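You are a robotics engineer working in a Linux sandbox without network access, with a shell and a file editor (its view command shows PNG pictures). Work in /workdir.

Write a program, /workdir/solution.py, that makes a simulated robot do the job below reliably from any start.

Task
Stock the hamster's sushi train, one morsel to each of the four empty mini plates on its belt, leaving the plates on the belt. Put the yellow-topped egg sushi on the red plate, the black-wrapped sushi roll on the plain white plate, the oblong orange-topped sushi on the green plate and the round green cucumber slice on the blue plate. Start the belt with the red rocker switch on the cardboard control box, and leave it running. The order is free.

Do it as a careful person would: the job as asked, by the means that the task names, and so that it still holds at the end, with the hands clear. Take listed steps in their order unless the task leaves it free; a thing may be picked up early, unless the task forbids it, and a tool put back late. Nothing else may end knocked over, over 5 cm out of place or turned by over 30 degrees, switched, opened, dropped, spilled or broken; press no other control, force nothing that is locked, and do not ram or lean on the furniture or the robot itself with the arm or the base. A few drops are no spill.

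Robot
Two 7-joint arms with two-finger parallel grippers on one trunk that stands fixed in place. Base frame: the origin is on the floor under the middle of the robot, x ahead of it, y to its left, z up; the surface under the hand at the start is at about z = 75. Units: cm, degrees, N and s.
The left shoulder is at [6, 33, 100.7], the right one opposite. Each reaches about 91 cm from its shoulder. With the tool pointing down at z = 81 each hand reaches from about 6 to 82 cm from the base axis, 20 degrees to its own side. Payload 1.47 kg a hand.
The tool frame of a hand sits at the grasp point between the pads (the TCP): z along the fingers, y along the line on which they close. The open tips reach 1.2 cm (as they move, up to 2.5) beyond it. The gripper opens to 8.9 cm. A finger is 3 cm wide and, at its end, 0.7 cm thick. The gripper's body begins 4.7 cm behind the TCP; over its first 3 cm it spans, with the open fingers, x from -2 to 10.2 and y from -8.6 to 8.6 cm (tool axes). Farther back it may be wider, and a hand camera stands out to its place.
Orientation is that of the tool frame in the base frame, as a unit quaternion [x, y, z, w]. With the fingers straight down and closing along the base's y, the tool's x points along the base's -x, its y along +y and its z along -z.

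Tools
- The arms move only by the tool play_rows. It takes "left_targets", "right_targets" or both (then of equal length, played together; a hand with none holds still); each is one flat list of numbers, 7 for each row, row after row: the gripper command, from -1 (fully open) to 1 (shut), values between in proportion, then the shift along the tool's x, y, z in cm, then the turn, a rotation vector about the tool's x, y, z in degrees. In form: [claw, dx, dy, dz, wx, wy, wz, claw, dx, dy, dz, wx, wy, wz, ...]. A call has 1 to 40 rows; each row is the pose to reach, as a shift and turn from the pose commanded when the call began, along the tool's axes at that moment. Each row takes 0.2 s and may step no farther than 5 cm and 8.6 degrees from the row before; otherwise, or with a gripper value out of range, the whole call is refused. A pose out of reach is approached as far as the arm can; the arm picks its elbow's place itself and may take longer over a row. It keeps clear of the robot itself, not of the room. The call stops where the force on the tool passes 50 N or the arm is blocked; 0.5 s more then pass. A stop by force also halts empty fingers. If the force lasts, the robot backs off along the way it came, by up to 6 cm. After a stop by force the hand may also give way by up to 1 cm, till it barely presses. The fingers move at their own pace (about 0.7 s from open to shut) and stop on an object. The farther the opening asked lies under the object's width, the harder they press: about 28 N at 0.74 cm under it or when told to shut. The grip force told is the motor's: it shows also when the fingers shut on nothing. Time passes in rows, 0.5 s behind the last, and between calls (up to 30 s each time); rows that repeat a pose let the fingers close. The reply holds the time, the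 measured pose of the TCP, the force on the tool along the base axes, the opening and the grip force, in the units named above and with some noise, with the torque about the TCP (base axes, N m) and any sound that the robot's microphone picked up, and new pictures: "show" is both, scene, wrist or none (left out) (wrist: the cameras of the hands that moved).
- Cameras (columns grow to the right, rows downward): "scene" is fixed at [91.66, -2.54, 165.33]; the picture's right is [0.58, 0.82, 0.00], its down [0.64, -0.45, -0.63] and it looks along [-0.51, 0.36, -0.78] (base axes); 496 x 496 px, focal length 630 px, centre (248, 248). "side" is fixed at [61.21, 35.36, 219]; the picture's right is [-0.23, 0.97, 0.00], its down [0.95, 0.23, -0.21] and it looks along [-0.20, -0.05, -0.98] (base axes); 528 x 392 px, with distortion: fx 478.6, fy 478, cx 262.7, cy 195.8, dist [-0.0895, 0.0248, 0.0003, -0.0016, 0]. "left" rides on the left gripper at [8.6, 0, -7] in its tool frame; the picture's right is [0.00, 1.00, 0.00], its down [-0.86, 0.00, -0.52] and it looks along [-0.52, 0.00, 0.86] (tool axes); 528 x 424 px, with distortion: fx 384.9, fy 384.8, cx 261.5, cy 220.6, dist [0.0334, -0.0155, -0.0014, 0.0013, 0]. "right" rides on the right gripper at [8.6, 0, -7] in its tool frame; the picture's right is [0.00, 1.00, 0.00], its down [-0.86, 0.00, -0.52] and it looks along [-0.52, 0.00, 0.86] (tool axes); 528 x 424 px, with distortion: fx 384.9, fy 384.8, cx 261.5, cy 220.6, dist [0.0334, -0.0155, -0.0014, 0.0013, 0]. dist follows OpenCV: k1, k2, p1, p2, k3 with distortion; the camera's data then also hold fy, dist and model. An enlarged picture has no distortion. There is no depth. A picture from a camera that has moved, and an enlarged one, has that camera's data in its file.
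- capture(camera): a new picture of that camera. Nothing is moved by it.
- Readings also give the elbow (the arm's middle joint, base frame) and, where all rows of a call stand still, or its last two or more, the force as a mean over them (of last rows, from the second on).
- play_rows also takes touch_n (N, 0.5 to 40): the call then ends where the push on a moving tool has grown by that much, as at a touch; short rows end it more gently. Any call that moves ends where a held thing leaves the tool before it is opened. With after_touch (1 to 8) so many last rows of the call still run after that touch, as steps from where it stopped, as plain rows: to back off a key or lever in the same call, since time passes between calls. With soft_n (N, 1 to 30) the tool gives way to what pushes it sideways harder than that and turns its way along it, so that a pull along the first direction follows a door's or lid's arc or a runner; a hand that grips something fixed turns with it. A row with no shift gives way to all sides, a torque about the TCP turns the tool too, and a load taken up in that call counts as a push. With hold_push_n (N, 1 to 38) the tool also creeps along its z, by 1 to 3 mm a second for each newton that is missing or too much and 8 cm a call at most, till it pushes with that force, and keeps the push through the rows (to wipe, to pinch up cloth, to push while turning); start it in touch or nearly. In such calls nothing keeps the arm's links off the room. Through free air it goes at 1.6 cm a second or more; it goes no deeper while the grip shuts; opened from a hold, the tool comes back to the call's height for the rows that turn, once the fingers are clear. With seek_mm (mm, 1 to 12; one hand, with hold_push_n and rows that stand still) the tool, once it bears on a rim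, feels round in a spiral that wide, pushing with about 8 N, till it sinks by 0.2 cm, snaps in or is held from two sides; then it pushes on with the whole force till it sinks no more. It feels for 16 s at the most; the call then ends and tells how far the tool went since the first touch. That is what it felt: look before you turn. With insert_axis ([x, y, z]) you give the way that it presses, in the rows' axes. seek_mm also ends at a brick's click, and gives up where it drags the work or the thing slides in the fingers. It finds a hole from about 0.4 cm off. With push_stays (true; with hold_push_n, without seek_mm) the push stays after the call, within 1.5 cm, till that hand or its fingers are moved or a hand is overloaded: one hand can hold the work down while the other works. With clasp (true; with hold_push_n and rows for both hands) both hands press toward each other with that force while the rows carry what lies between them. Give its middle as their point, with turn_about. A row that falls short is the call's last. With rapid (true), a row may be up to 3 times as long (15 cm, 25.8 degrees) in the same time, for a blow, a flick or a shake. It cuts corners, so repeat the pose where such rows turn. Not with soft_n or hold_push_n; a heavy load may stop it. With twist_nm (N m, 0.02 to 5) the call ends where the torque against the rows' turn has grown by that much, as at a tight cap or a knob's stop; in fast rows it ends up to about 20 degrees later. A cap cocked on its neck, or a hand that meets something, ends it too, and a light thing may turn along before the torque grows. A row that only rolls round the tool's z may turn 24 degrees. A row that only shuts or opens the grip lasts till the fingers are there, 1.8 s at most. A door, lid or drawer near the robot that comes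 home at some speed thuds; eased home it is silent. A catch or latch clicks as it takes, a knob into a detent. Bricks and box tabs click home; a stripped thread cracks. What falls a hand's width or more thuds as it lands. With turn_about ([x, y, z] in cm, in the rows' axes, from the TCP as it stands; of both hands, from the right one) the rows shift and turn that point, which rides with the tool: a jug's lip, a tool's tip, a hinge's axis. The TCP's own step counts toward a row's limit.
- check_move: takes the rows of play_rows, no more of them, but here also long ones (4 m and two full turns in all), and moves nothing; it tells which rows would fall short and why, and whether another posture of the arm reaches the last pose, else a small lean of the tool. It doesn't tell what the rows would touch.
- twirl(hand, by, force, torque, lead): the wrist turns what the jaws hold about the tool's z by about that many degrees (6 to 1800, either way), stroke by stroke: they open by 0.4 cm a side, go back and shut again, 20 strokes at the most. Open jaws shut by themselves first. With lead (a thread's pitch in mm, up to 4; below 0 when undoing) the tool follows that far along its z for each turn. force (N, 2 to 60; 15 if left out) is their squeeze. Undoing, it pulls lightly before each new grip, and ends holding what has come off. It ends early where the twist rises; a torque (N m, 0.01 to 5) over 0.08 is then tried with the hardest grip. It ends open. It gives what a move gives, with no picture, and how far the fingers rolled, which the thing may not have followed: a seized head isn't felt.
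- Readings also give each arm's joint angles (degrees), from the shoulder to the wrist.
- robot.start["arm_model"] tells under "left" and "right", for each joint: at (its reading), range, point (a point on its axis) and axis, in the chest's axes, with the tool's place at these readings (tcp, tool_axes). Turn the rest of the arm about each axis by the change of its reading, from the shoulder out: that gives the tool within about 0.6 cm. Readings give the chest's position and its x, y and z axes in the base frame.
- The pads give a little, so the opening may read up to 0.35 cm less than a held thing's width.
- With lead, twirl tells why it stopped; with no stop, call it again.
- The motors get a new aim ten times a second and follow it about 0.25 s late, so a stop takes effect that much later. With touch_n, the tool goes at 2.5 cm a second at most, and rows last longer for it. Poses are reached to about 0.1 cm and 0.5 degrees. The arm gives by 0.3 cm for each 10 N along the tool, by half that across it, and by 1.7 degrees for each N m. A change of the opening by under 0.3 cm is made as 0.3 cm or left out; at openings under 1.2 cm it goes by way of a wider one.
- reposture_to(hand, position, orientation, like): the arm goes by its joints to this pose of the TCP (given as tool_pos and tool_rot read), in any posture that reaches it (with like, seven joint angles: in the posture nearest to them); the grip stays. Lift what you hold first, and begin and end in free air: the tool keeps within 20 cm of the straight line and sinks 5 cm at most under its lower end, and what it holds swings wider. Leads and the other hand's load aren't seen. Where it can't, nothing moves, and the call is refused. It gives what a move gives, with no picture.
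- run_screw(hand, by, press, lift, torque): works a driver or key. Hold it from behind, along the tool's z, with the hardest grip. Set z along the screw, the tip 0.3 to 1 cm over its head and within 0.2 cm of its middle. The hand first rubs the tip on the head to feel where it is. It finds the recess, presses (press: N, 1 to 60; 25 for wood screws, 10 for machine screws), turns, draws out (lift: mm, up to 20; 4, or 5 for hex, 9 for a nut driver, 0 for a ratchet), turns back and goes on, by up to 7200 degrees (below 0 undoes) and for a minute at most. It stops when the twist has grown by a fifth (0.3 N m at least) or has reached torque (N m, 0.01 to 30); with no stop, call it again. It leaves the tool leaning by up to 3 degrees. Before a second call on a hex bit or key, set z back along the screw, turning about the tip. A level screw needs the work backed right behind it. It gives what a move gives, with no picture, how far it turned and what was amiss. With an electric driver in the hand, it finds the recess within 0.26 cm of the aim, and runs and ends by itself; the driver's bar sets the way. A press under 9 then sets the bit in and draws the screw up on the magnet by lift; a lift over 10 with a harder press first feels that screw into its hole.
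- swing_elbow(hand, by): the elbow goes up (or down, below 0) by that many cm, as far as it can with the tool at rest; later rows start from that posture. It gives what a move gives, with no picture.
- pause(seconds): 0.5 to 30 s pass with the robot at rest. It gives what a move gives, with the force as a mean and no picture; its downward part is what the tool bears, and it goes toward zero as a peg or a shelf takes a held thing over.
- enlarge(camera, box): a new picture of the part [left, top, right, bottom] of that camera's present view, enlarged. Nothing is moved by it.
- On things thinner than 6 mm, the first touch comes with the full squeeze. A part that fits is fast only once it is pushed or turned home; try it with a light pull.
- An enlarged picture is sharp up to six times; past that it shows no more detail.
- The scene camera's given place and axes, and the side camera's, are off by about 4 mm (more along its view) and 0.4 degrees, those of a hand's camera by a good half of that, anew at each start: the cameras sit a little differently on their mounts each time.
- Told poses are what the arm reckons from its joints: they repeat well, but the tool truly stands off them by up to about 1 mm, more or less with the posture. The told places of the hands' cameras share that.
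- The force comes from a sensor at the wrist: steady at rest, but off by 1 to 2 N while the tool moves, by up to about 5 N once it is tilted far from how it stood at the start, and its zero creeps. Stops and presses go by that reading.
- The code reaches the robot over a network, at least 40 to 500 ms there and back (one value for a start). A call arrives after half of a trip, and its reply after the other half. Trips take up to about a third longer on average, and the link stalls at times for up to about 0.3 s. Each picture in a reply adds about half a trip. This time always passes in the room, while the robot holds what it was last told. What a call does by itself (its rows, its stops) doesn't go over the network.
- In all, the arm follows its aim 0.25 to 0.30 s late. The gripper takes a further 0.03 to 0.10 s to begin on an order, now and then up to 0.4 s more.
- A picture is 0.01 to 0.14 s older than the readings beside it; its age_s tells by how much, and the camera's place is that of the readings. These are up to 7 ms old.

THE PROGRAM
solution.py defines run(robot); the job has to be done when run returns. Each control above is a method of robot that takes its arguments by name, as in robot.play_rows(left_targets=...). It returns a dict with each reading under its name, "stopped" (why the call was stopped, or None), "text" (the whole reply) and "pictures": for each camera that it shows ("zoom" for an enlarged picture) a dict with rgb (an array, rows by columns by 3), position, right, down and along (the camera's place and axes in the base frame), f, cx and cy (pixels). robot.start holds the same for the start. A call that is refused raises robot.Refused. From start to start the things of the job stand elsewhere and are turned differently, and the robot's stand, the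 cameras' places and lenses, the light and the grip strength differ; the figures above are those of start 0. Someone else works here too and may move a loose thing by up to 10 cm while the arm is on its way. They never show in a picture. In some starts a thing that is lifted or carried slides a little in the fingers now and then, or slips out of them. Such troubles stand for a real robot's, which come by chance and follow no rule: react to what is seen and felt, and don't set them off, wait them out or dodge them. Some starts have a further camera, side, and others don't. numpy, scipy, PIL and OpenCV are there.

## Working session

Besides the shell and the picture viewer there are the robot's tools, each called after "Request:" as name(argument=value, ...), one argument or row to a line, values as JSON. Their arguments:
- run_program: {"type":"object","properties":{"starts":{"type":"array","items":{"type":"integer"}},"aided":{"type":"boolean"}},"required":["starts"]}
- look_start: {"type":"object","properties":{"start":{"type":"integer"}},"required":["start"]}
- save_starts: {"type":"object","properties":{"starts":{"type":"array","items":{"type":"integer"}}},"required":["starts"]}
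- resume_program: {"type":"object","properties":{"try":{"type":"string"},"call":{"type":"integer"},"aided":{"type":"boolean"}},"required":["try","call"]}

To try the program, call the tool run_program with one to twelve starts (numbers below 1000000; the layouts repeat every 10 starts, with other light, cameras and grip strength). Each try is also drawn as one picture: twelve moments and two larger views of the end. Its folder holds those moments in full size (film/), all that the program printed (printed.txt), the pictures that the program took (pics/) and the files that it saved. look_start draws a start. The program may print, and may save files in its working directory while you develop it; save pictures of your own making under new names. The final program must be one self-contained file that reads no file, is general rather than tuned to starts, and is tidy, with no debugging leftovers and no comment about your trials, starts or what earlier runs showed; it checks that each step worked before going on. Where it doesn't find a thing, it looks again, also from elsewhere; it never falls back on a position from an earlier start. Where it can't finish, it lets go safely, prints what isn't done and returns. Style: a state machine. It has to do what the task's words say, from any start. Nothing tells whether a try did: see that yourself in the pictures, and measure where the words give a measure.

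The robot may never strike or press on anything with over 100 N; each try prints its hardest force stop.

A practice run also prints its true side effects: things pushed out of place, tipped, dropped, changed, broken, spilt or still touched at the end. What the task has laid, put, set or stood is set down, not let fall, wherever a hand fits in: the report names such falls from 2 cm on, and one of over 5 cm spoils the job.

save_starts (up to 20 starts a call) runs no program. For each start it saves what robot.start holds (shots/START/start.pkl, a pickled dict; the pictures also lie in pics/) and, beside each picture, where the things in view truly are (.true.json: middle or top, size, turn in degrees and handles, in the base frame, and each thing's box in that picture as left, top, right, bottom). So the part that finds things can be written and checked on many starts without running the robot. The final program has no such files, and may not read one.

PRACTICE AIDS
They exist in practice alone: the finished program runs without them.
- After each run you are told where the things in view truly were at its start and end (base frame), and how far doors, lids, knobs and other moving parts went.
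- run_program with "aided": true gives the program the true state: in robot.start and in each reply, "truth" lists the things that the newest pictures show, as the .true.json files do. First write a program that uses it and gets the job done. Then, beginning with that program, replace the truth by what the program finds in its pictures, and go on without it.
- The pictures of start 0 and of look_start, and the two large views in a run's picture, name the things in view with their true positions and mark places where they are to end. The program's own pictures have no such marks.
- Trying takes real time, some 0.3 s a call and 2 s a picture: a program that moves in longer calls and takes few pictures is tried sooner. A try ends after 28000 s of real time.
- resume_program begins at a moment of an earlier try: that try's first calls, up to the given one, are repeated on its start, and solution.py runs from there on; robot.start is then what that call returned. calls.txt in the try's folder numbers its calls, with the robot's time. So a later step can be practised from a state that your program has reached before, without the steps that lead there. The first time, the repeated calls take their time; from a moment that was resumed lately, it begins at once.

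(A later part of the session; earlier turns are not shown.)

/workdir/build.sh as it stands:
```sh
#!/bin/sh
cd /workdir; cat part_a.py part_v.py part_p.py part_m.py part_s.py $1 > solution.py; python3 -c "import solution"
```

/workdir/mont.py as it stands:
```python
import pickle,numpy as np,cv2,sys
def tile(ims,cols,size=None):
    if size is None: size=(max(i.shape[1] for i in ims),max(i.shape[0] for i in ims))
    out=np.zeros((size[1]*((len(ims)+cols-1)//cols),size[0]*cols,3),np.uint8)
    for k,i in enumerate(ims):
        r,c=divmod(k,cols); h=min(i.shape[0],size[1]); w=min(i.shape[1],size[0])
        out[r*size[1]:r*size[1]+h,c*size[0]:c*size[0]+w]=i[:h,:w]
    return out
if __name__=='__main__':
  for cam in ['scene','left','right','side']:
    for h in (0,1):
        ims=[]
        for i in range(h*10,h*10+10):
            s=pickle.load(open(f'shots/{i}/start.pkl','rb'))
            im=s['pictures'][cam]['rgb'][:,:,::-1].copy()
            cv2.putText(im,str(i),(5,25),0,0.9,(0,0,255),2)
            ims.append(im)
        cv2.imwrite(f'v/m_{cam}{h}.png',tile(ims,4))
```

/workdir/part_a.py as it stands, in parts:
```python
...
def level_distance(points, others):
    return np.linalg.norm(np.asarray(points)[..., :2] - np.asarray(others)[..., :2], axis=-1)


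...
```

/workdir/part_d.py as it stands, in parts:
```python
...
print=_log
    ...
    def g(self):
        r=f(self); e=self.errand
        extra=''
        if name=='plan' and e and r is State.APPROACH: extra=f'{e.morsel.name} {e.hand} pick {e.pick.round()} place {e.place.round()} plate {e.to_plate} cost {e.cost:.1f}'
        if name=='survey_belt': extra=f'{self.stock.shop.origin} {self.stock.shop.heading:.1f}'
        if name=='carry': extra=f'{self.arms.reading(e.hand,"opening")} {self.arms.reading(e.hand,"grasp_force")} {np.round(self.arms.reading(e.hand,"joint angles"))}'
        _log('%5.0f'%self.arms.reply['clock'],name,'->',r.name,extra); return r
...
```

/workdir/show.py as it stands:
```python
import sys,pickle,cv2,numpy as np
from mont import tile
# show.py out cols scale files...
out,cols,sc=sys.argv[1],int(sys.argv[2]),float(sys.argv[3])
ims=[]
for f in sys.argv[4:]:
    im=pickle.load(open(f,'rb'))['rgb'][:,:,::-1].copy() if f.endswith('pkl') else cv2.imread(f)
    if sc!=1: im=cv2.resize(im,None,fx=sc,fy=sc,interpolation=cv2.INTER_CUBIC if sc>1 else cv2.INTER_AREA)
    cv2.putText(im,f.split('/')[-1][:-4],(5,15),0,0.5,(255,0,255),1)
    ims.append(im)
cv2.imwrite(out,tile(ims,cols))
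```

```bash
def best_errand(stock, morsel, purpose, hand_costs):
    """The best way to take a morsel to its "plate", to the "table", or to "right" it there; or None."""
    seen = stock.sightings[morsel]
    posture, ends = seen.posture, seen.yaw + np.array([0, 180])
    if purpose == "right":
        away, back = (ends, ends) if posture.period == 180 else (ends[:1], ends[1:])
        ways = [(away, *RIGHTING_LEANS), (back, *RIGHTING_LEANS[::-1])]
    else:
        ways = [(ends if posture.period else ALL_ROUND, lean, lean) for lean in LEANS]
    if purpose == "plate":
        places = plate_places(stock, morsel, posture)
    else:
        places = table_places(stock, morsel, 0.9 if purpose == "right" else posture.height / 2)
    around = stock.obstacles(morsel, seen.point[2] - stock.shop.table_z + 0.3)
    errands = []
    for hand, (facings, lean, place_lean) in itertools.product(SHOULDERS, ways):
        held = held_middle(lean, posture)
        cost, pick = best_stance(stock, hand, lean, held, posture.width + ROOM_TO_GRIP, around,
                                 seen.point + posture.height / 2 * UP, facings)
        if np.isfinite(cost):
            more, place = best_stance(stock, hand, place_lean, held, posture.width + ROOM_TO_RELEASE, *places)
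            cost += more + abs(lean) / 15 + hand_costs[hand]
            errands.append(Errand(morsel, posture, hand, pick, place, held, purpose == "plate", cost))
    for errand in sorted(errands, key=lambda errand: errand.cost)[:6]:
        ends = backed_off(errand.pick, NEAR_BACK), backed_off(errand.place, LOOK_BACK)
        if np.isfinite(errand.cost) and errand.route(stock, *ends):
            return errand
    return None
E
cat > part_s.py <<'E'


# --------------------------------------------------------------------- the state machine

class State(enum.Enum):
    CLEAR_VIEW = "clear_view"
    FIND_SHOP = "find_shop"
    SURVEY_BELT = "survey_belt"
    FIND_MORSELS = "find_morsels"
    PLAN = "plan"
    APPROACH = "approach"
    GRIP = "grip"
    CARRY = "carry"
    SET_DOWN = "set_down"
    CHECK_PLACE = "check_place"
    REVIEW = "review"
    PRESS_SWITCH = "press_switch"
    CHECK_BELT = "check_belt"
    RECOVER = "recover"
    WITHDRAW = "withdraw"
    DONE = "done"


MAX_ERRANDS, MAX_RELAYS, MAX_SEARCHES, MAX_SHUNTS, MAX_SETBACKS = 10, 4, 3, 5, 16
PRESS_FORCES = (22, 38, 40)
SQUEEZES = (0.05, 0.06, 0.07, 0.08, 0.09, 0.1, 0.12, 0.14, 0.16, 0.18)
BELT_VIEWPOINTS = [(31, 0, 0), (34, 45, 22), (34, -45, 22)]     # distance, turn and slant


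class Job:
    """Each state is a method that does one step, checks it and returns the next state."""

    def __init__(self, robot):
        self.arms = Arms(robot)
        self.cameras = Cameras(robot, self.arms)
        self.stock = Stock()
        self.tries = Counter()
        self.errand = None
        self.attempt = None         # (hand, pose) of the stance that is being tried
        self.lost_near = None       # where to look first for a morsel that has gone
        self.former_plates = None   # the plates' places before the belt was run to bring one round
        self.holding = self.reviewed = self.belt_wanted = self.belt_running = False

    # ---- getting about

    def is_parked(self, hand):
        return self.arms.off_by(hand, parking(hand)) < 2

    def hand_costs(self):
        """A hand that is already out is preferred."""
        return {hand: 0.7 * self.is_parked(hand) for hand in SHOULDERS}

    def cheapest(self, stance):
        options = {hand: stance(hand) for hand in SHOULDERS}
        hand = min(options, key=lambda hand: options[hand][0] + self.hand_costs()[hand])
        return (hand, options[hand][1]) if np.isfinite(options[hand][0]) else (None, None)

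    def route(self, hand, goal):
        if self.stock.shop is None:
            return [self.arms.pose(hand), goal]
        return plan_route(self.stock.shop, hand, self.arms.pose(hand), goal,
                          self.arms.asked_opening[hand], self.stock.obstacles(), False)

    def follow(self, hand, route):
        if route is None:
            raise Setback(f"there is no free way for the {hand} hand")
        if self.arms.off_by(hand, route[-1]) > 0.2:
            self.arms.move(hand, route[1:], 4.0)

    def travel(self, hand, goal):
        """Take an empty hand to a pose: directly if it is near, else high over everything."""
        here, shop = self.arms.pose(hand), self.stock.shop
        near = (abs(azimuth(hand, goal) - azimuth(hand, here)) < 25 and abs(goal[3] - here[3]) < 90
                and self.arms.elbow_twist(hand) < 35)
        if not (near and shop and self.route(hand, goal)):
            height = (shop.table_z if shop else TABLE_Z) + TRAVEL_HEIGHT
            self.follow(hand, self.route(hand, perch(hand, here, height)))
            self.arms.swing_to(hand, perch(hand, goal, height))
        self.follow(hand, self.route(hand, goal))

    def park(self, but=None):
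        for hand in SHOULDERS:
            if hand != but and not self.is_parked(hand):
                self.travel(hand, parking(hand))

    def bring(self, hand, goal, opening):
        self.park(but=hand)
        self.arms.set_opening(hand, opening)
        self.travel(hand, goal)

    def overlook(self, local, distance, turn, slant):
        """Put a hand's camera over a point of the shop; returns that hand, or None."""
        shop = self.stock.shop
        hand, pose = self.cheapest(
            lambda hand: best_overlook(shop, hand, shop.to_room(local), distance, shop.heading + turn, slant))
        if hand:
            self.bring(hand, pose, FULL_OPENING)
        return hand

    def overlook_belt(self, viewpoint):
        hand = self.overlook([-1, 0, BELT_HEIGHT], *viewpoint)
        if hand is None:
            raise Setback("no hand can look down on the belt")
        return hand

    # ---- finding things

    def search(self, camera, morsels, tipped_too):
        """Look through this camera's whole picture for these morsels; returns those not found."""
        stock, view, missing = self.stock, self.cameras.look(camera), []
        for morsel in morsels:
            levels = (0, BELT_HEIGHT) if morsel in stock.handled else (0,)
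            spots = [spot for level in levels for spot in spot_morsel(view, morsel, stock.shop, level)]
            looks = (self.cameras.inspect(camera, morsel, point, 1.5, tipped_too)
                     for _, point in sorted(spots, key=lambda spot: -spot[0])[:5])
            if not stock.note(morsel, next(filter(None, looks), None)):
                missing.append(morsel)
        return missing

    def lookouts(self):
        """Points of the shop to look down on, the likeliest first."""
        points = np.array([[-33, -15, 0], [-33, 15, 0], [-33, -45, 0], [-33, 45, 0],
                           [-10, -12, 0], [-10, 20, 0], [10, 0, 0], [-14, -40, 0]], float)
        if self.lost_near is None:
            return points
        return points[np.argsort(level_distance(points, self.stock.shop.to_shop(self.lost_near)))]

    def aim_pick(self, reach):
        """Look at the morsel and shift the pick onto it; False if the errand no longer fits it."""
        stock, errand, morsel = self.stock, self.errand, self.errand.morsel
        before = stock.sightings[morsel]
        tipped_too = morsel in stock.handled or not before.posture.upright
        seen = stock.note(morsel, self.cameras.inspect(errand.hand, morsel, before.point, reach, tipped_too))
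        if seen and morsel not in stock.served and seen.posture is before.posture:
            turn = wrap(seen.yaw - before.yaw, seen.posture.period or 360)
            if abs(turn) < 20 and level_distance(seen.point, before.point) < 1.5:
                errand.pick = poses_at(seen.point + seen.posture.height / 2 * UP,
                                       errand.pick[3:] + [turn, 0, 0], errand.held)
                return True
        self.arms.move(errand.hand, [backed_off(errand.pick, LOOK_BACK)], 3.0)
        if seen is None:
            stock.failures.append(self.attempt)
            self.lost_near = before.point
            self.search(errand.hand, [morsel], tipped_too)
        return False

    def choose_errand(self, morsel):
        """Straight to the plate if that can be done, else by way of the table."""
        purposes = ["plate"] if self.stock.sightings[morsel].posture.upright else ["right"]
        if self.tries["relay", morsel] < MAX_RELAYS and plate_in_reach(self.stock, morsel):
            purposes.append("table")
        errands = (best_errand(self.stock, morsel, purpose, self.hand_costs()) for purpose in purposes)
        return next(filter(None, errands), None)

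    # ---- handling a morsel

    def lower_fingers(self):
        """Bring the fingertips just over the surface round the morsel, or over the plates' rims."""
        stock, arms, errand, hand = self.stock, self.arms, self.errand, self.errand.hand
        base, gap = stock.sightings[errand.morsel].point, tip_gap(errand.posture)
        if stock.by_a_plate(base) and base[2] > stock.shop.table_z + FLOOR_HEIGHT + 1:
            errand.pick = shifted(errand.pick, (stock.shop.table_z + OVER_RIM - base[2] - gap) * UP)
            arms.move(hand, [shifted(errand.pick, HOVER * UP)], 1.0)
            if arms.feel(hand, errand.pick, 2.0, 0.15):
                raise Setback(f"something is in the way by the {errand.morsel.name}")
            return
        arms.move(hand, [shifted(errand.pick, HOVER * UP)], 1.0)
        if not arms.feel(hand, shifted(errand.pick, -1.1 * UP), 2.5, 0.12):
            raise Setback(f"no surface was felt under the {errand.morsel.name}")
        surplus = arms.pose(hand)[2] + gap - errand.pick[2]
        if surplus > (0.3 if stock.handled else 0.9):
            raise Setback(f"the fingers met something over the {errand.morsel.name}")
        if abs(surplus) > 0.15 and abs(base[2] - stock.shop.table_z) < 0.01 and not stock.handled:
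            stock.raise_table(surplus)
            errand.place = shifted(errand.place, surplus * UP)
        errand.pick = shifted(errand.pick, surplus * UP)
        arms.move(hand, [errand.pick], 1.0)

    def pinch(self):
        """Close a little farther each time, till the morsel is just felt; whether it was."""
        arms, hand, width = self.arms, self.errand.hand, self.errand.posture.width
        for squeeze in SQUEEZES:
            arms.set_opening(hand, width + 0.4)
            arms.set_opening(hand, width - squeeze)
            force = arms.grip_force(hand)
            if force >= 0.5:
                return arms.reading(hand, "opening") < width + 0.3
        return False

    def release(self, pose):
        """Lower the morsel to this pose or till it touches, open a little and draw back."""
        arms, hand = self.arms, self.errand.hand
        arms.move(hand, [shifted(pose, HOVER * UP)], 1.5)
        arms.feel(hand, pose, 2.0, 0.2)
        self.holding = False
        arms.set_opening(hand, self.errand.posture.width + ROOM_TO_RELEASE)
        arms.move(hand, [shifted(pose, 1.5 * UP), backed_off(pose, LOOK_BACK)], 1.5)

    def put_back(self):
        """Return the morsel to where it was taken; failing that, set it on what is below."""
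        errand, here = self.errand, self.arms.pose(self.errand.hand)
        key = "put back", errand.morsel, self.tries[errand.morsel]
        self.tries[key] += 1
        if self.tries[key] == 1:
            self.follow(errand.hand, errand.route(self.stock, here, shifted(errand.pick, HOVER * UP)))
            self.release(errand.pick)
        else:
            self.holding = False
            self.arms.feel(errand.hand, shifted(here, -20 * UP), 2.5, 0.5)
            self.arms.set_opening(errand.hand, errand.posture.width + ROOM_TO_RELEASE)

    # ---- the states

    def clear_view(self):
        self.park()
        return State.FIND_SHOP

    def find_shop(self):
        """Find the restaurant in the fixed cameras' pictures, else look round with the hands."""
        self.tries["shop"] += 1
        if self.tries["shop"] > MAX_SEARCHES:
            return State.WITHDRAW
        self.stock.shop, views = None, []
        if self.tries["shop"] == 1:
            views = [self.cameras.look(camera) for camera in self.cameras.fixed]
        else:
            for hand, toward in itertools.product(SHOULDERS, (-25, 10, 45)):
                facing = OUTWARD[hand] * toward
                over = SHOULDERS[hand][:2] + 45 * heading_vector(facing)
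                self.bring(hand, np.array([*over, TABLE_Z + 40, facing, 50, 0]), FULL_OPENING)
                views.append(self.cameras.look(hand))
        self.stock.shop = spot_shop(views)
        return State.SURVEY_BELT if self.stock.shop else State.FIND_SHOP

    def survey_belt(self):
        """From above: where exactly the belt is, and the empty plates on it."""
        stock = self.stock
        for viewpoint in BELT_VIEWPOINTS:
            hand = self.overlook_belt(viewpoint)
            view = self.cameras.look(hand)
            if not (stock.plates or stock.sightings):
                shop = fit_shop(view, stock.shop)
                if shop is None:
                    continue
                stock.shop = shop
            for morsel in stock.waiting():
                if morsel not in stock.plates:
                    near = scan_belt(view, MENU[morsel], stock.shop)
                    found = self.cameras.inspect(hand, MENU[morsel], near, 1.5)
                    if found:
                        stock.plates[morsel] = found.point
            if stock.plates.keys() >= set(stock.waiting()):
                break
        if not (stock.plates or stock.sightings):
            return State.FIND_SHOP
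        stock.given_up |= set(stock.waiting()) - stock.plates.keys()
        if self.former_plates and stock.plates:
            stock.follow_belt(self.former_plates)
            self.former_plates = None
            return State.REVIEW
        return State.PLAN

    def find_morsels(self):
        """Find the morsels whose place is not known: with the fixed cameras, then with the hands."""
        stock = self.stock
        missing = [morsel for morsel in stock.waiting() if morsel not in stock.sightings]
        for attempt in range(MAX_SEARCHES):
            tipped_too = attempt > 0 or not stock.handled.isdisjoint(missing)
            if missing:
                self.park()
            for camera in self.cameras.fixed:
                missing = missing and self.search(camera, missing, tipped_too)
            for local in self.lookouts():
                hand = missing and self.overlook(local, 36, *BELT_VIEWPOINTS[attempt][1:])
                if hand:
                    missing = self.search(hand, missing, tipped_too)
        stock.given_up.update(missing)
        return State.PLAN

    def plan(self):
        """Choose the next errand; with none left, go over the plates and turn to the switch."""
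        stock, self.errand, self.attempt = self.stock, None, None
        if not stock.plates.keys() >= set(stock.waiting()):
            return State.SURVEY_BELT
        if not stock.sightings.keys() >= set(stock.waiting()):
            return State.FIND_MORSELS
        for morsel in stock.waiting():
            self.errand = self.choose_errand(morsel) if self.tries[morsel] < MAX_ERRANDS else None
            if self.errand:
                self.tries[morsel] += 1
                return State.APPROACH
        if stock.served and not self.reviewed:
            return State.REVIEW
        if self.tries["shunt"] < MAX_SHUNTS and not all(plate_in_reach(stock, one) for one in stock.waiting()):
            self.tries["shunt"] += 1
            self.former_plates = stock.plates
        self.belt_wanted = True
        return State.PRESS_SWITCH

    def approach(self):
        """Close in on the morsel, looking twice on the way in case it has been moved."""
        errand, hand = self.errand, self.errand.hand
        self.attempt = hand, errand.pick
        self.bring(hand, backed_off(errand.pick, LOOK_BACK), errand.posture.width + ROOM_TO_GRIP)
        if not self.aim_pick(2.5):
            return State.PLAN
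        if not self.arms.in_reach(hand, errand.pick):
            raise Setback(f"the {hand} hand does not reach the {errand.morsel.name}")
        self.arms.move(hand, [backed_off(errand.pick, NEAR_BACK)], 3.0)
        return State.GRIP if self.aim_pick(1.0) else State.PLAN

    def grip(self):
        """Take the morsel gently, lift it, and see that its place is empty."""
        errand, morsel, hand = self.errand, self.errand.morsel, self.errand.hand
        self.lost_near, self.reviewed = self.stock.sightings[morsel].point, False
        self.lower_fingers()
        self.stock.handled.add(morsel)
        if not self.pinch():
            self.arms.set_opening(hand, self.arms.reading(hand, "opening") + 1.0)
            raise Setback(f"the {morsel.name} was not felt between the fingers")
        self.holding = True
        self.arms.move(hand, [shifted(errand.pick, 0.7 * UP), backed_off(errand.pick, NEAR_BACK)], 1.0)
        if self.cameras.inspect(hand, morsel, self.lost_near, 0.5, not errand.posture.upright):
            raise Slip(f"the {morsel.name} stayed behind")
        return State.CARRY

    def carry(self):
        """Carry the morsel low to where it goes, and look at the plate once more."""
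        stock, errand, morsel, hand = self.stock, self.errand, self.errand.morsel, self.errand.hand
        self.attempt = hand, errand.place
        self.follow(hand, errand.route(stock, self.arms.pose(hand), backed_off(errand.place, LOOK_BACK)))
        if not self.arms.in_reach(hand, errand.place):
            raise Setback(f"the {hand} hand does not reach the place for the {morsel.name}")
        if not errand.to_plate:
            self.tries["relay", morsel] += 1
            return State.SET_DOWN
        expected = stock.plates[morsel]
        found = self.cameras.inspect(hand, MENU[morsel], expected, 1.5)
        if found:
            errand.place = shifted(errand.place, found.point - expected)
            stock.plates[morsel] = found.point
        elif (stock.shop.in_sight(self.cameras.aim(hand).eye, expected, 1.8, FIXTURES)[0]
              and not self.tries["plate", morsel]):
            self.tries["plate", morsel] += 1
            del stock.plates[morsel]
            raise Setback(f"the {MENU[morsel].name} is not where it was")
        return State.SET_DOWN

    def set_down(self):
        self.release(self.errand.place)
        return State.CHECK_PLACE

    def check_place(self):
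        """See that the morsel lies where it was put; from above, if its plate is hidden from here."""
        stock, errand, morsel = self.stock, self.errand, self.errand.morsel
        middle = errand.place[:3] + tool_axes(errand.place[3:]) @ errand.held
        self.lost_near = stock.plates[morsel] if errand.to_plate else np.r_[middle[:2], stock.shop.table_z]
        seen = stock.note(morsel, self.cameras.inspect(errand.hand, morsel, self.lost_near, 2.0, True))
        return State.REVIEW if errand.to_plate and not seen else State.PLAN

    def review(self):
        """Look at the stocked plates from above, and from other sides where glare hides a morsel."""
        stock, self.errand, self.attempt = self.stock, None, None
        unseen = [morsel for morsel in stock.plates if morsel in stock.served
                  or (morsel in stock.handled and morsel not in stock.sightings)]
        for viewpoint in BELT_VIEWPOINTS:
            hand = unseen and self.overlook_belt(viewpoint)
            unseen = [morsel for morsel in unseen if not stock.note(
                morsel, self.cameras.inspect(hand, morsel, stock.plates[morsel], 2.0, True))]
        self.reviewed = True
        return State.PLAN

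    def press_switch(self):
        """Press the far end of the red rocker to start the belt, the near end to stop it."""
        arms, shop, end = self.arms, self.stock.shop, 1.0 if self.belt_wanted else -1.0
        middle, point = (shop.to_room([*(SWITCH_AT + [along, 0]), SWITCH_HEIGHT]) for along in (0, end))
        hand, pose = self.attempt = self.cheapest(lambda hand: best_press(self.stock, hand, point))
        if hand is None:
            return State.WITHDRAW
        self.bring(hand, backed_off(pose, LOOK_BACK + 1), 0.0)
        found = self.cameras.inspect(hand, SWITCH, middle, 1.5)
        if found is None:
            raise Setback("the red switch was not seen")
        pose, force = shifted(pose, found.point - middle), PRESS_FORCES[self.tries["press"]]
        arms.move(hand, [shifted(pose, 0.9 * UP)], 2.0)
        self.tries["press"] += 1
        arms.feel(hand, shifted(pose, -0.5 * UP), 2.0, 0.15)
        arms.feel(hand, shifted(pose, -(1.0 + 0.035 * force) * UP), force, 0.2)
        arms.move(hand, [shifted(pose, 1.5 * UP), backed_off(pose, LOOK_BACK)], 2.0)
        self.attempt = None
        return State.CHECK_BELT

    def check_belt(self):
        """The belt runs if its plates move on between two pictures."""
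        hand, places = self.overlook_belt(BELT_VIEWPOINTS[max(self.tries["press"] - 1, 0)]), []
        for _ in range(2):
            view = self.cameras.look(hand)
            places.append([scan_belt(view, its_plate, self.stock.shop) for its_plate in MENU.values()])
            self.arms.pause(1.5)
        self.belt_running = np.sum(np.abs(level_distance(*np.array(places)) - 6.5) < 5.3) >= 2
        if self.belt_running != self.belt_wanted:
            return State.PRESS_SWITCH if self.tries["press"] < len(PRESS_FORCES) else State.WITHDRAW
        self.tries["press"] = 0
        if not self.belt_running:
            self.stock.plates = {}
            return State.SURVEY_BELT
        if self.former_plates:
            self.belt_wanted = False
            self.arms.pause(0.5 + 7 * (self.tries["shunt"] % 3))
            return State.PRESS_SWITCH
        return State.WITHDRAW

    def recover(self):
        """Put down what is held, get clear, and look again for the morsel in question."""
        stock, arms, errand = self.stock, self.arms, self.errand
        arms.pause(0.5)
        if self.attempt:
            stock.failures.append(self.attempt)
            self.attempt = None
        if self.holding:
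            self.put_back()
        for hand in SHOULDERS:
            if arms.pose(hand)[2] < TABLE_Z + TRAVEL_HEIGHT - 8:
                arms.feel(hand, shifted(arms.pose(hand), 4 * UP), 10, 1.0)
        if self.tries["setbacks"] >= MAX_SETBACKS:
            return State.WITHDRAW
        if self.belt_wanted or self.belt_running:
            return State.CHECK_BELT if self.tries["press"] else State.PRESS_SWITCH
        if errand:
            self.errand, self.lost_near = None, arms.pose(errand.hand)[:3]
            if self.search(errand.hand, [errand.morsel], True) and stock.by_a_plate(self.lost_near):
                return State.REVIEW
        return State.PLAN if stock.shop else State.CLEAR_VIEW

    def withdraw(self):
        self.tries["withdraw"] += 1
        if self.tries["withdraw"] <= 2:
            self.park()
        return State.DONE

    def after(self, state, trouble):
        """The state that follows when this one met with trouble."""
        print(f"Setback in {state.value}: {trouble}")
        self.tries["setbacks"] += 1
        if isinstance(trouble, Slip):
            self.holding, self.attempt = False, None
        ending = state is State.WITHDRAW or self.tries["setbacks"] > MAX_SETBACKS + 2
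        return State.WITHDRAW if ending else State.RECOVER

    def report(self):
        undone = [f"the {morsel.name} is not on the {its_plate.name}"
                  for morsel, its_plate in MENU.items() if morsel not in self.stock.served]
        if not self.belt_running:
            undone.append("the belt is not running")
        print("Not done: " + "; ".join(undone) if undone else "All four plates are stocked and the belt runs.")


def run(robot):
    job, state = Job(robot), State.CLEAR_VIEW
    while state is not State.DONE:
        try:
            state = getattr(job, state.value)()
        except (Setback, robot.Refused) as trouble:
            state = job.after(state, trouble)
    job.report()
E
python3 - <<'E'
def sub(f,a,b):
    s=open(f).read(); assert s.count(a)==1,(f,a,s.count(a)); open(f,'w').write(s.replace(a,b))
sub('part_a.py','''def bearing(vector):''','''def level_distance(points, others):
    return np.linalg.norm(np.asarray(points)[..., :2] - np.asarray(others)[..., :2], axis=-1)


def bearing(vector):''')
sub('part_v.py','''MENU = {nigiri("egg sushi", "yellow", 0.7): plate("red plate", "red", 1.33),
        maki("sushi roll"): plate("white plate", "china", 1.7),
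        nigiri("orange-topped sushi", "orange", 0.8): plate("green plate", "green", 1.5),
        cucumber("cucumber slice"): plate("blue plate", "blue", 1.5)}''','''# In the order of serving: what stands least in the fingers' way goes first.
MENU = {cucumber("cucumber slice"): plate("blue plate", "blue", 1.5),
        maki("sushi roll"): plate("white plate", "china", 1.7),
        nigiri("orange-topped sushi", "orange", 0.8): plate("green plate", "green", 1.5),
        nigiri("egg sushi", "yellow", 0.7): plate("red plate", "red", 1.33)}''')
sub('part_v.py','''            found.append((float(score), shop.to_room([*local[index][:2], support_height(local[index])])))
    return found''','''            score *= 0.5 if local[index][0] > FLOOR_FRONT else 1
            found.append((float(score), shop.to_room([*local[index][:2], support_height(local[index])])))
    return [spot for spot in found if spot[0] > 0.08]''')
sub('lib.py',"['egg mini sushi','mini sushi roll','carrot mini sushi','cucumber slice','red mini plate','white mini plate','green mini plate','blue mini plate']","['cucumber slice','mini sushi roll','carrot mini sushi','egg mini sushi','blue mini plate','white mini plate','green mini plate','red mini plate']")
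sub('part_d.py',"spot {e.spot}","plate {e.to_plate} cost {e.cost:.1f}")
sub('part_d.py',"{self.shop}","{self.stock.shop.origin} {self.stock.shop.heading:.1f}")
E
cat > t11.py <<'E'
from lib import *
def mk(i):
    k=Stock(); k.shop=trueshop(i); T={t['name']:t for t in json.load(open(f'shots/{i}/pics/000_scene.true.json'))['things']}
    for mn,pn in zip(list(TN)[:4],list(TN)[4:]):
        m=TN[mn]; k.sightings[m]=Sighting(np.array([*T[mn]['centre'][:2],75.]),T[mn]['yaw'] if m.postures[0].period else 0,m.postures[0],1); k.plates[m]=np.array([*T[pn]['centre'][:2],75+PLATE_FLOOR])
    return k
HC=dict(left=0,right=0)
if __name__=='__main__':
  for i in range(10):
    k=mk(i); t0=time.time(); out=[]
    for m in MENU:
        e=best_errand(k,m,'plate',HC)
        out.append('%s %.1f %s%s'%(m.name[:3],e.cost,e.hand[0],np.r_[e.pick[3:5],e.place[3]].round().astype(int)) if e else m.name+' NONE %s'%plate_in_reach(k,m))
        k.sightings[m].point=k.plates[m]
        if e: k.sightings[m].yaw=e.place[3]
    S=k.shop
    print(i,*out,'over',[round(min(best_overlook(S,h,S.to_room([-1,0,BELT_HEIGHT]),d,S.heading+t,sl)[0] for h in SHOULDERS),1) for d,t,sl in BELT_VIEWPOINTS],'press',[round(min(best_press(k,h,S.to_room([*(SWITCH_AT+[e,0]),SWITCH_HEIGHT]))[0] for h in SHOULDERS),1) for e in (1,-1)],'%.1fs'%(time.time()-t0))
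E
./build.sh part_d.py; python3 t11.py | sed 's/np.float64//g'
```

```text
0 cuc 1.7 l[ 60  10 100] sus 3.2 l[30  0 20] ora 3.9 l[-41   0  30] egg 1.6 l[102   0 -10] over [(0.2), (0.3), (0.3)] press [(2.9), (2.0)] 0.7s
1 cuc 3.6 l[-60  35  70] sus 4.9 l[100  20  40] ora 5.1 l[11  0 20] egg 4.1 l[-46  30  50] over [(0.2), (0.3), (0.3)] press [(5.0), (4.7)] 0.5s
2 cuc 2.1 l[60 20 60] sus 3.7 l[ 0  0 20] ora 4.8 l[-99  20   0] egg 0.7 l[ 57   0 -10] over [(0.2), (0.3), (0.3)] press [(2.9), (2.0)] 0.7s
3 cuc 2.0 r[-50  20  60] sus 3.9 r[ 0 20  0] ora 4.9 l[52 20  0] egg 6.2 l[-140   25  -10] over [(0.2), (0.5), (0.5)] press [(2.9), (2.0)] 0.7s
4 cuc 1.0 l[20  0 50] sus 6.1 l[  0 -25 130] ora 7.7 l[ 74  35 -50] egg 11.2 l[ 57 -10 170] over [(0.2), (0.3), (0.3)] press [(2.9), (2.0)] 0.5s
5 cuc 3.5 l[70 25 30] sus 4.0 l[-90  20   0] ora 4.8 l[-66  20   0] egg 3.1 l[ -17  -25 -150] over [(0.2), (0.3), (0.3)] press [(2.9), (2.0)] 0.5s
6 cuc 7.0 r[-160   10   60] sus 3.9 l[-20  10   0] ora 3.7 l[ -5   0 -30] egg 1.8 l[ -85  -15 -160] over [(0.1), (0.4), (0.4)] press [(2.9), (2.1)] 0.7s
7 cuc 1.3 l[-10   0  50] sus 2.9 l[-30   0  20] ora 4.2 l[-18   0  30] egg 0.4 l[-63   0 -10] over [(0.2), (0.3), (0.3)] press [(2.9), (2.0)] 0.7s
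8 cuc 2.9 l[-10 -20 -90] sus 2.1 l[60  0 30] ora 5.7 l[ 15 -10  40] egg 0.4 l[82  0 40] over [(0.2), (0.3), (0.3)] press [(2.9), (2.8)] 0.6s
9 cuc 0.7 l[-40   0  50] sus 3.3 l[20  0 20] ora 4.0 l[-33   0  30] egg 4.6 l[87  0 30] over [(0.2), (0.3), (0.3)] press [(2.9), (2.0)] 0.7s
```

```bash
cd /workdir && python3 - <<'E'
def sub(f,a,b):
    s=open(f).read(); assert s.count(a)==1,(f,a,s.count(a)); open(f,'w').write(s.replace(a,b))
sub('part_s.py','''        self.belt_running = np.sum(np.abs(level_distance(*np.array(places)) - 6.5) < 5.3) >= 2
''','''        moved = level_distance(*np.array(places))
        self.belt_running = np.sum((moved > 1.2) & (moved < 12)) >= 2
''')
E
./build.sh part_d.py
```

```text
(no output)
```

Request:
run_program(
  starts=[21,24,33,26],
)

```text
start 21: the program ran to its end; ended at 224 s after 158 calls; force stops 0; side effects: none; picture: runs/011_start21/film.png
truly, at the start (base frame, cm): egg mini sushi middle [67.8, 38.0, 75.5], turned 134.0 degrees; red mini plate middle [70.9, 62.7, 80.8], turned -166.0 degrees; mini sushi roll middle [35.4, 41.5, 75.5], turned 166.0 degrees; white mini plate middle [68.1, 66.1, 80.8], turned -45.0 degrees; carrot mini sushi middle [46.9, 42.2, 75.5], turned 11.0 degrees; green mini plate middle [65.0, 69.3, 80.8], turned -45.0 degrees; cucumber slice middle [69.2, 18.9, 75.2], turned -3.0 degrees; blue mini plate middle [78.9, 60.8, 80.8], turned -45.0 degrees; belt switch middle [80.8, 41.0, 79.8], turned to -11.0 degrees (shut -11.0, open 11.0); cardboard mini stool middle [58.8, 66.5, 77.0], turned -43.0 degrees; chequered mini plate middle [62.2, 71.7, 80.8], turned -25.0 degrees; white mini saucer middle [62.3, 65.9, 75.7], turned -45.0 degrees; cardboard mini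 crate middle [65.3, 62.5, 76.3], turned -9.0 degrees; broccoli floret middle [45.4, 80.1, 76.6], turned -53.0 degrees; mini bowl middle [60.1, 79.7, 81.3], turned -45.0 degrees; food tray middle [40.3, 81.6, 76.1], turned -45.0 degrees
truly, at the end (base frame, cm): egg mini sushi middle [81.8, 64.8, 81.4], turned 13.0 degrees; red mini plate middle [81.8, 64.9, 80.8], turned -35.0 degrees; mini sushi roll middle [79.5, 61.0, 81.3], turned -161.0 degrees; white mini plate middle [79.5, 61.1, 80.8], turned 39.0 degrees; carrot mini sushi middle [75.2, 60.1, 81.4], turned 55.0 degrees; green mini plate middle [75.3, 60.2, 80.8], turned -10.0 degrees; cucumber slice middle [76.6, 72.0, 81.1], turned 131.0 degrees; blue mini plate middle [76.6, 72.0, 80.8], turned 60.0 degrees; belt switch middle [80.9, 41.1, 79.8], turned to 11.0 degrees (shut -11.0, open 11.0); food pellet middle [25.1, 91.6, 76.8], turned -42.0 degrees; food tray middle [40.3, 81.6, 76.1], turned -45.0 degrees; apple piece middle [22.6, 98.8, 76.7], turned -39.0 degrees; broccoli floret middle [41.1, 85.0, 76.6], turned -44.0 degrees; apple piece middle [15.9, 100.4, 76.7], turned 117.0 degrees; wooden board middle [23.6, 98.7, 75.6], turned -43.0 degrees
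truly, parts that move: belt switch turns from -11 (shut) to 11 (open) degrees: -11 at the start, -11 to 11 on the way, 11 at the end; direction lever turns from -24 (shut) to 24 (open) degrees: -24 at the start, -24 to -24 on the way, -24 at the end; speed dial turns from -120 (shut) to 120 (open) degrees: 0 at the start, 0 to 0 on the way, 0 at the end; lantern switch turns from -11 (shut) to 11 (open) degrees: -11 at the start, -11 to -11 on the way, -11 at the end; lap reset button slides from 0 (shut) to 2 (open) mm: -0 at the start, -0 to -0 on the way, -0 at the end

start 24: the program ran to its end; ended at 228 s after 166 calls; force stops 0; side effects: none; picture: runs/011_start24/film.png
truly, at the start (base frame, cm): egg mini sushi middle [24.0, 46.8, 75.5], turned 57.0 degrees; red mini plate middle [75.2, 47.2, 80.8], turned -104.0 degrees; mini sushi roll middle [25.1, 41.6, 75.5], turned -110.0 degrees; white mini plate middle [64.8, 48.5, 80.8], turned -90.0 degrees; carrot mini sushi middle [43.7, 26.8, 75.5], turned 74.0 degrees; green mini plate middle [65.0, 53.0, 80.8], turned -90.0 degrees; cucumber slice middle [46.3, 44.7, 75.2], turned 128.0 degrees; blue mini plate middle [68.8, 37.2, 80.8], turned -90.0 degrees; belt switch middle [56.2, 21.8, 79.8], turned to -11.0 degrees (shut -11.0, open 11.0); direction lever middle [55.5, 11.0, 81.4], turned to -24.0 degrees (shut -24.0, open 24.0); lantern switch middle [56.2, 7.0, 79.8], turned to -11.0 degrees (shut -11.0, open 11.0); speed dial middle [56.2, 16.3, 80.2], turned to 0.0 degrees (shut -120.0, open 120.0); lap reset button middle [61.4, 8.4, 81.4], slid to -0.0 (shut 0.0, open 0.2); water dish middle [55.0, -2.0, 76.5], turned -90.0 degrees; lid middle [68.0, -16.0, 96.0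], turned -90.0 degrees; sponge middle [55.0, -13.0, 76.6]
truly, at the end (base frame, cm): egg mini sushi middle [75.4, 51.3, 81.4], turned 166.0 degrees; red mini plate middle [75.2, 51.3, 80.8], turned -105.0 degrees; mini sushi roll middle [64.7, 44.5, 81.3], turned -29.0 degrees; white mini plate middle [64.8, 44.4, 80.8], turned -89.0 degrees; carrot mini sushi middle [65.0, 49.0, 81.4], turned -49.0 degrees; green mini plate middle [65.0, 48.9, 80.8], turned -89.0 degrees; cucumber slice middle [72.7, 37.9, 81.1], turned -155.0 degrees; blue mini plate middle [72.7, 37.8, 80.8], turned -44.0 degrees; belt switch middle [56.2, 21.8, 79.8], turned to 11.0 degrees (shut -11.0, open 11.0)
truly, parts that move: belt switch turns from -11 (shut) to 11 (open) degrees: -11 at the start, -11 to 11 on the way, 11 at the end; direction lever turns from -24 (shut) to 24 (open) degrees: -24 at the start, -24 to -24 on the way, -24 at the end; lantern switch turns from -11 (shut) to 11 (open) degrees: -11 at the start, -11 to -11 on the way, -11 at the end; speed dial turns from -120 (shut) to 120 (open) degrees: 0 at the start, 0 to 0 on the way, 0 at the end; lap reset button slides from 0 (shut) to 2 (open) mm: -0 at the start, -0 to -0 on the way, -0 at the end

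start 33: the program ran to its end; ended at 318 s after 180 calls; force stops 0; side effects: none; picture: runs/011_start33/film.png
truly, at the start (base frame, cm): egg mini sushi middle [36.5, -7.8, 75.5], turned -140.0 degrees; red mini plate middle [75.0, -4.4, 80.8], turned 8.0 degrees; mini sushi roll middle [48.2, 13.6, 75.5], turned -73.0 degrees; white mini plate middle [74.8, -1.5, 80.8], turned -90.0 degrees; carrot mini sushi middle [36.0, 15.8, 75.5], turned -128.0 degrees; green mini plate middle [75.0, 3.0, 80.8], turned -90.0 degrees; cucumber slice middle [35.1, -15.3, 75.2], turned -147.0 degrees; blue mini plate middle [78.8, -12.8, 80.8], turned -90.0 degrees; belt switch middle [66.2, -28.2, 79.8], turned to -11.0 degrees (shut -11.0, open 11.0); cardboard mini stool middle [68.6, 5.4, 77.0], turned -88.0 degrees; dried chicken shred middle [74.7, 6.6, 80.9], turned -42.0 degrees; speed dial middle [66.2, -33.7, 80.2], turned to 0.0 degrees (shut -120.0, open 120.0); chequered mini plate middle [74.7, 6.6, 80.8], turned -70.0 degrees; broccoli floret middle [68.7, 24.5, 76.6], turned -98.0 degrees; white mini saucer middle [70.6, 2.5, 75.7], turned -90.0 degrees; direction lever middle [65.4, -39.0, 81.4], turned to -24.0 degrees (shut -24.0, open 24.0)
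truly, at the end (base frame, cm): egg mini sushi middle [85.1, -5.4, 81.4], turned -180.0 degrees; red mini plate middle [85.0, -5.3, 80.8], turned -172.0 degrees; mini sushi roll middle [85.0, -8.4, 81.3], turned 102.0 degrees; white mini plate middle [85.2, -8.4, 80.8], turned 84.0 degrees; carrot mini sushi middle [82.9, -12.2, 81.4], turned 127.0 degrees; green mini plate middle [82.9, -12.1, 80.8], turned 37.0 degrees; cucumber slice middle [85.1, 4.9, 81.1], turned 66.0 degrees; blue mini plate middle [85.1, 4.9, 80.8], turned 14.0 degrees; belt switch middle [66.2, -28.2, 79.8], turned to 11.0 degrees (shut -11.0, open 11.0)
truly, parts that move: belt switch turns from -11 (shut) to 11 (open) degrees: -11 at the start, -11 to 11 on the way, 11 at the end; speed dial turns from -120 (shut) to 120 (open) degrees: 0 at the start, 0 to 0 on the way, 0 at the end; direction lever turns from -24 (shut) to 24 (open) degrees: -24 at the start, -24 to -24 on the way, -24 at the end; lantern switch turns from -11 (shut) to 11 (open) degrees: -11 at the start, -11 to -11 on the way, -11 at the end

start 26: the program ran to its end; ended at 244 s after 167 calls; force stops 0; side effects: none; picture: runs/011_start26/film.png
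truly, at the start (base frame, cm): egg mini sushi middle [36.3, -2.4, 75.5], turned -85.0 degrees; red mini plate middle [69.7, -2.9, 80.8], turned -82.0 degrees; mini sushi roll middle [35.4, -16.9, 75.5], turned 173.0 degrees; white mini plate middle [69.8, 3.5, 80.8], turned -90.0 degrees; carrot mini sushi middle [46.9, -2.5, 75.5], turned -5.0 degrees; green mini plate middle [70.0, 8.0, 80.8], turned -90.0 degrees; cucumber slice middle [51.9, -37.5, 75.2], turned -21.0 degrees; blue mini plate middle [73.8, -7.8, 80.8], turned -90.0 degrees; belt switch middle [61.2, -23.2, 79.8], turned to -11.0 degrees (shut -11.0, open 11.0); speed dial middle [61.2, -28.7, 80.2], turned to 0.0 degrees (shut -120.0, open 120.0); direction lever middle [60.4, -34.0, 81.4], turned to -24.0 degrees (shut -24.0, open 24.0); cardboard mini stool middle [63.6, 10.4, 77.0], turned -88.0 degrees; dried chicken shred middle [69.7, 11.6, 80.9], turned -42.0 degrees; chequered mini plate middle [69.7, 11.6, 80.8], turned -70.0 degrees; lantern switch middle [61.2, -38.0, 79.8], turned to -11.0 degrees (shut -11.0, open 11.0); white mini saucer middle [65.6, 7.5, 75.7], turned -90.0 degrees
truly, at the end (base frame, cm): egg mini sushi middle [75.2, -8.4, 81.4], turned -67.0 degrees; red mini plate middle [75.2, -8.3, 80.8], turned 10.0 degrees; mini sushi roll middle [70.2, -4.8, 81.3], turned 84.0 degrees; white mini plate middle [70.2, -4.7, 80.8], turned -69.0 degrees; carrot mini sushi middle [69.8, -0.2, 81.4], turned -30.0 degrees; green mini plate middle [70.0, -0.3, 80.8], turned -89.0 degrees; cucumber slice middle [80.1, -3.9, 81.1], turned -70.0 degrees; blue mini plate middle [80.0, -3.9, 80.8], turned 2.0 degrees; belt switch middle [61.2, -23.2, 79.8], turned to 11.0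 degrees (shut -11.0, open 11.0)
truly, parts that move: belt switch turns from -11 (shut) to 11 (open) degrees: -11 at the start, -11 to 11 on the way, 11 at the end; speed dial turns from -120 (shut) to 120 (open) degrees: 0 at the start, 0 to 0 on the way, 0 at the end; direction lever turns from -24 (shut) to 24 (open) degrees: -24 at the start, -24 to -24 on the way, -24 at the end; lantern switch turns from -11 (shut) to 11 (open) degrees: -11 at the start, -11 to -11 on the way, -11 at the end; lap reset button slides from 0 (shut) to 2 (open) mm: -0 at the start, -0 to -0 on the way, -0 at the end
```

```bash
cd /workdir && cat > digest.py <<'E'
import sys,re,glob
# short digest of dev logs: only what is out of the ordinary
for d in sorted(sum([glob.glob('runs/'+a+'*') for a in sys.argv[1:]],[])):
    print('==',d); L=open(d+'/log.txt').read().splitlines(); g=[]; sc=[]
    for i,l in enumerate(L):
        nxt=L[i+1] if i+1<len(L) else ''
        if 'grip 1' in l or 'grip 2' in l: g.append('/'.join(l.split()[1:])); continue
        m=re.match(r'\s+#(\d+) (\w+) (.+?) ([\d.]+) \[',l)
        if m and float(m[4])<0.68: print(l[:110])
        elif 'None near' in l and 'grip ->' not in nxt: print(l[:100])
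        elif 'TIPPED' in l or 'Setback' in l or 'Not done' in l or 'recover' in l or 'plate False' in l or 'approach -> PLAN' in l: print(l[:170])
        elif 'feel 2.0 True' in l and 'set_down' in nxt: print(l)
        elif 'carry ->' in l: g.append('('+l.split()[5]+')')
    print('  grips',*g)
E
python3 digest.py 011
```

```text
== runs/011_start21
       #22 left sushi roll 0.64 [68.04 66.15 80.75] yaw 0 d [-0.07  0.01]
       #33 left cucumber slice None near [78.92 60.92 80.75]
       #34 left sushi roll 0.63 [68.04 66.06 80.75] yaw 0 d [-0.07 -0.08]
Setback in press_switch: the left arm did not arrive: it fell short
  205 recover -> CHECK_BELT 
  grips 1.83/1.87/1.10 (0.8) 1.35/1.39/0.45 1.34/1.32/0.70 (0.4) 1.05/1.03/0.70 (0.7) 1.05/1.08/0.65 (1.4)
== runs/011_start24
       #11 scene orange-topped sushi 0.63 [42.53 27.32 75.  ] yaw 75 d [-0.23 -0.13]
       #17 left cucumber slice 0.66 [68.85 37.28 80.75] yaw 0 d [-0.01  0.  ]
       #31 left red plate None near [75.22 47.23 80.75]
       #32 left egg sushi None near [75.22 47.23 80.75]
       #33 left cucumber slice None near [68.86 37.27 80.75]
       #34 left sushi roll 0.58 [64.8  48.68 80.75] yaw 0 d [-0.02  0.04]
  grips 1.83/1.88/1.55 (1.4) 1.35/1.36/0.50 (0.1) 1.05/1.12/0.50 (0.5) 1.05/1.12/0.05 1.04/1.04/0.85 (0.9)
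== runs/011_start26
       #5 right white plate 0.66 [69.88  3.47 80.75] yaw 0 d [0.13 0.14]
       #21 right white plate 0.65 [69.96  3.43 80.75] yaw 0 d [ 0.08 -0.03]
       #32 left egg sushi 0.59 [69.7  -2.8  80.75] yaw 18 d [-0.03  0.01]
       #33 left cucumber slice None near [73.87 -7.86 80.75]
  grips 1.83/1.83/1.25 (1.4) 1.35/1.4/0.85 (1.0) 1.05/1.13/0.10 1.04/1.05/0.75 (1.1) 1.05/1.09/0.60 (0.6)
== runs/011_start33
       #10 scene sushi roll None near [ 35.62 -15.55  75.  ]
       #17 right blue plate 0.63 [ 78.97 -12.69  80.75] yaw 0 d [0.25 0.06]
       #19 right sushi roll 0.65 [48.41 13.61 75.  ] yaw 0 d [ 0.99 -0.1 ]
       #23 right sushi roll 0.65 [75.18 -1.42 80.75] yaw 0 d [0.1  0.03]
Setback in approach: it found no way there; nothing moved
  146 recover -> PLAN 
       #37 left cucumber slice None near [ 78.97 -12.69  80.75]
  grips 1.83/1.88/0.10 1.82/1.84/1.50 (0.7) 1.35/1.36/0.25 1.34/1.36/0.45 1.33/1.32/1.00 (1.3) 1.05/1.12/0.90 (0.6) 1.05/1.08/0.95 (0.9)
```

```bash
cd /workdir && tail -12 runs/011_start21/log.txt | cut -c1-150; grep -n "" runs/011_start21/calls.txt | tail -32 | cut -c1-170; echo; grep -B6 -A6 "Setback" runs/011_start33/log.txt | cut -c1-170;  PYTHONPATH=. python3 show.py v/a.png 4 0.6 $(ls runs/011_start21/{022,033,034}_*.pkl runs/011_start24/{011,017,031,034}_*.pkl runs/011_start26/{005,032}_*.pkl runs/011_start33/{017,019,023}_*.pkl)
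```

```text
       #37 left cucumber slice 0.80 [78.96 60.91 80.75] yaw 0 d [ 0.04 -0.01]
  184 review -> PLAN 
  184 plan -> PRESS_SWITCH 
       #38 left belt switch 0.87 [80.9  40.91 79.95] yaw 48 d [-0.16 -0.19]
       feel 2.0 True above goal 0.72 [0.3, -0.4, 0.9]
       feel 22 False above goal 1.42 [-5.9, -0.7, 15.3]
Setback in press_switch: the left arm did not arrive: it fell short
       feel 10 False above goal -0.01 [0.4, -0.3, 0.2]
  205 recover -> CHECK_BELT 
  219 check_belt -> WITHDRAW 
  224 withdraw -> DONE 
All four plates are stocked and the belt runs.
127:127 173.8 s play_rows
128:128 176.2 s reposture_to
129:129 178.5 s play_rows
130:130 178.7 s enlarge
131:131 179.0 s enlarge
132:132 179.3 s enlarge
133:133 179.7 s enlarge
134:134 180.0 s check_move
135:135 183.8 s play_rows
136:136 183.9 s enlarge
137:137 185.6 s play_rows
138:138 185.7 s check_move
139:139 190.8 s play_rows
140:140 193.0 s play_rows
141:141 193.1 s enlarge
142:142 194.8 s play_rows
143:143 197.1 s play_rows
144:144 199.8 s play_rows
145:145 201.5 s play_rows
146:146 202.7 s pause
147:147 205.0 s play_rows
148:148 206.5 s play_rows
149:149 206.7 s check_move
150:150 210.4 s play_rows
151:151 212.1 s reposture_to
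152:152 214.4 s play_rows
153:153 214.5 s capture
154:154 216.8 s pause
155:155 217.0 s capture
156:156 219.3 s pause
157:157 221.6 s play_rows
158:158 224.3 s reposture_to

  129 carry -> SET_DOWN 1.32 1.3 [ 25.  45.   4.  67. -15.  51.  35.]
       feel 2.0 False above goal -0.02 [-0.3, -0.5, 0.8]
  138 set_down -> CHECK_PLACE 
       #23 right sushi roll 0.65 [75.18 -1.42 80.75] yaw 0 d [0.1  0.03]
  138 check_place -> PLAN 
  138 plan -> APPROACH orange-topped sushi left pick [35. 16. 78. 55. 20.  0.] place [75.  3. 84.  0. 20.  0.] plate True cost 5.9
Setback in approach: it found no way there; nothing moved
  146 recover -> PLAN 
  146 plan -> FIND_MORSELS 
       #26 scene orange-topped sushi 0.88 [35.21 15.89 75.  ] yaw 55 d [ 0.26 -0.17]
  150 find_morsels -> PLAN 
  150 plan -> APPROACH orange-topped sushi left pick [  35.   16.   78. -125.   20.   -0.] place [75.  3. 84.  0. 20.  0.] plate True cost 7.0
       #27 left orange-topped sushi 0.91 [35.85 15.81 75.  ] yaw 50 d [ 0.64 -0.08]Traceback (most recent call last):
  File "/workdir/show.py", line 1, in <module>
    import sys,pickle,cv2,numpy as np
ModuleNotFoundError: No module named 'cv2'
```

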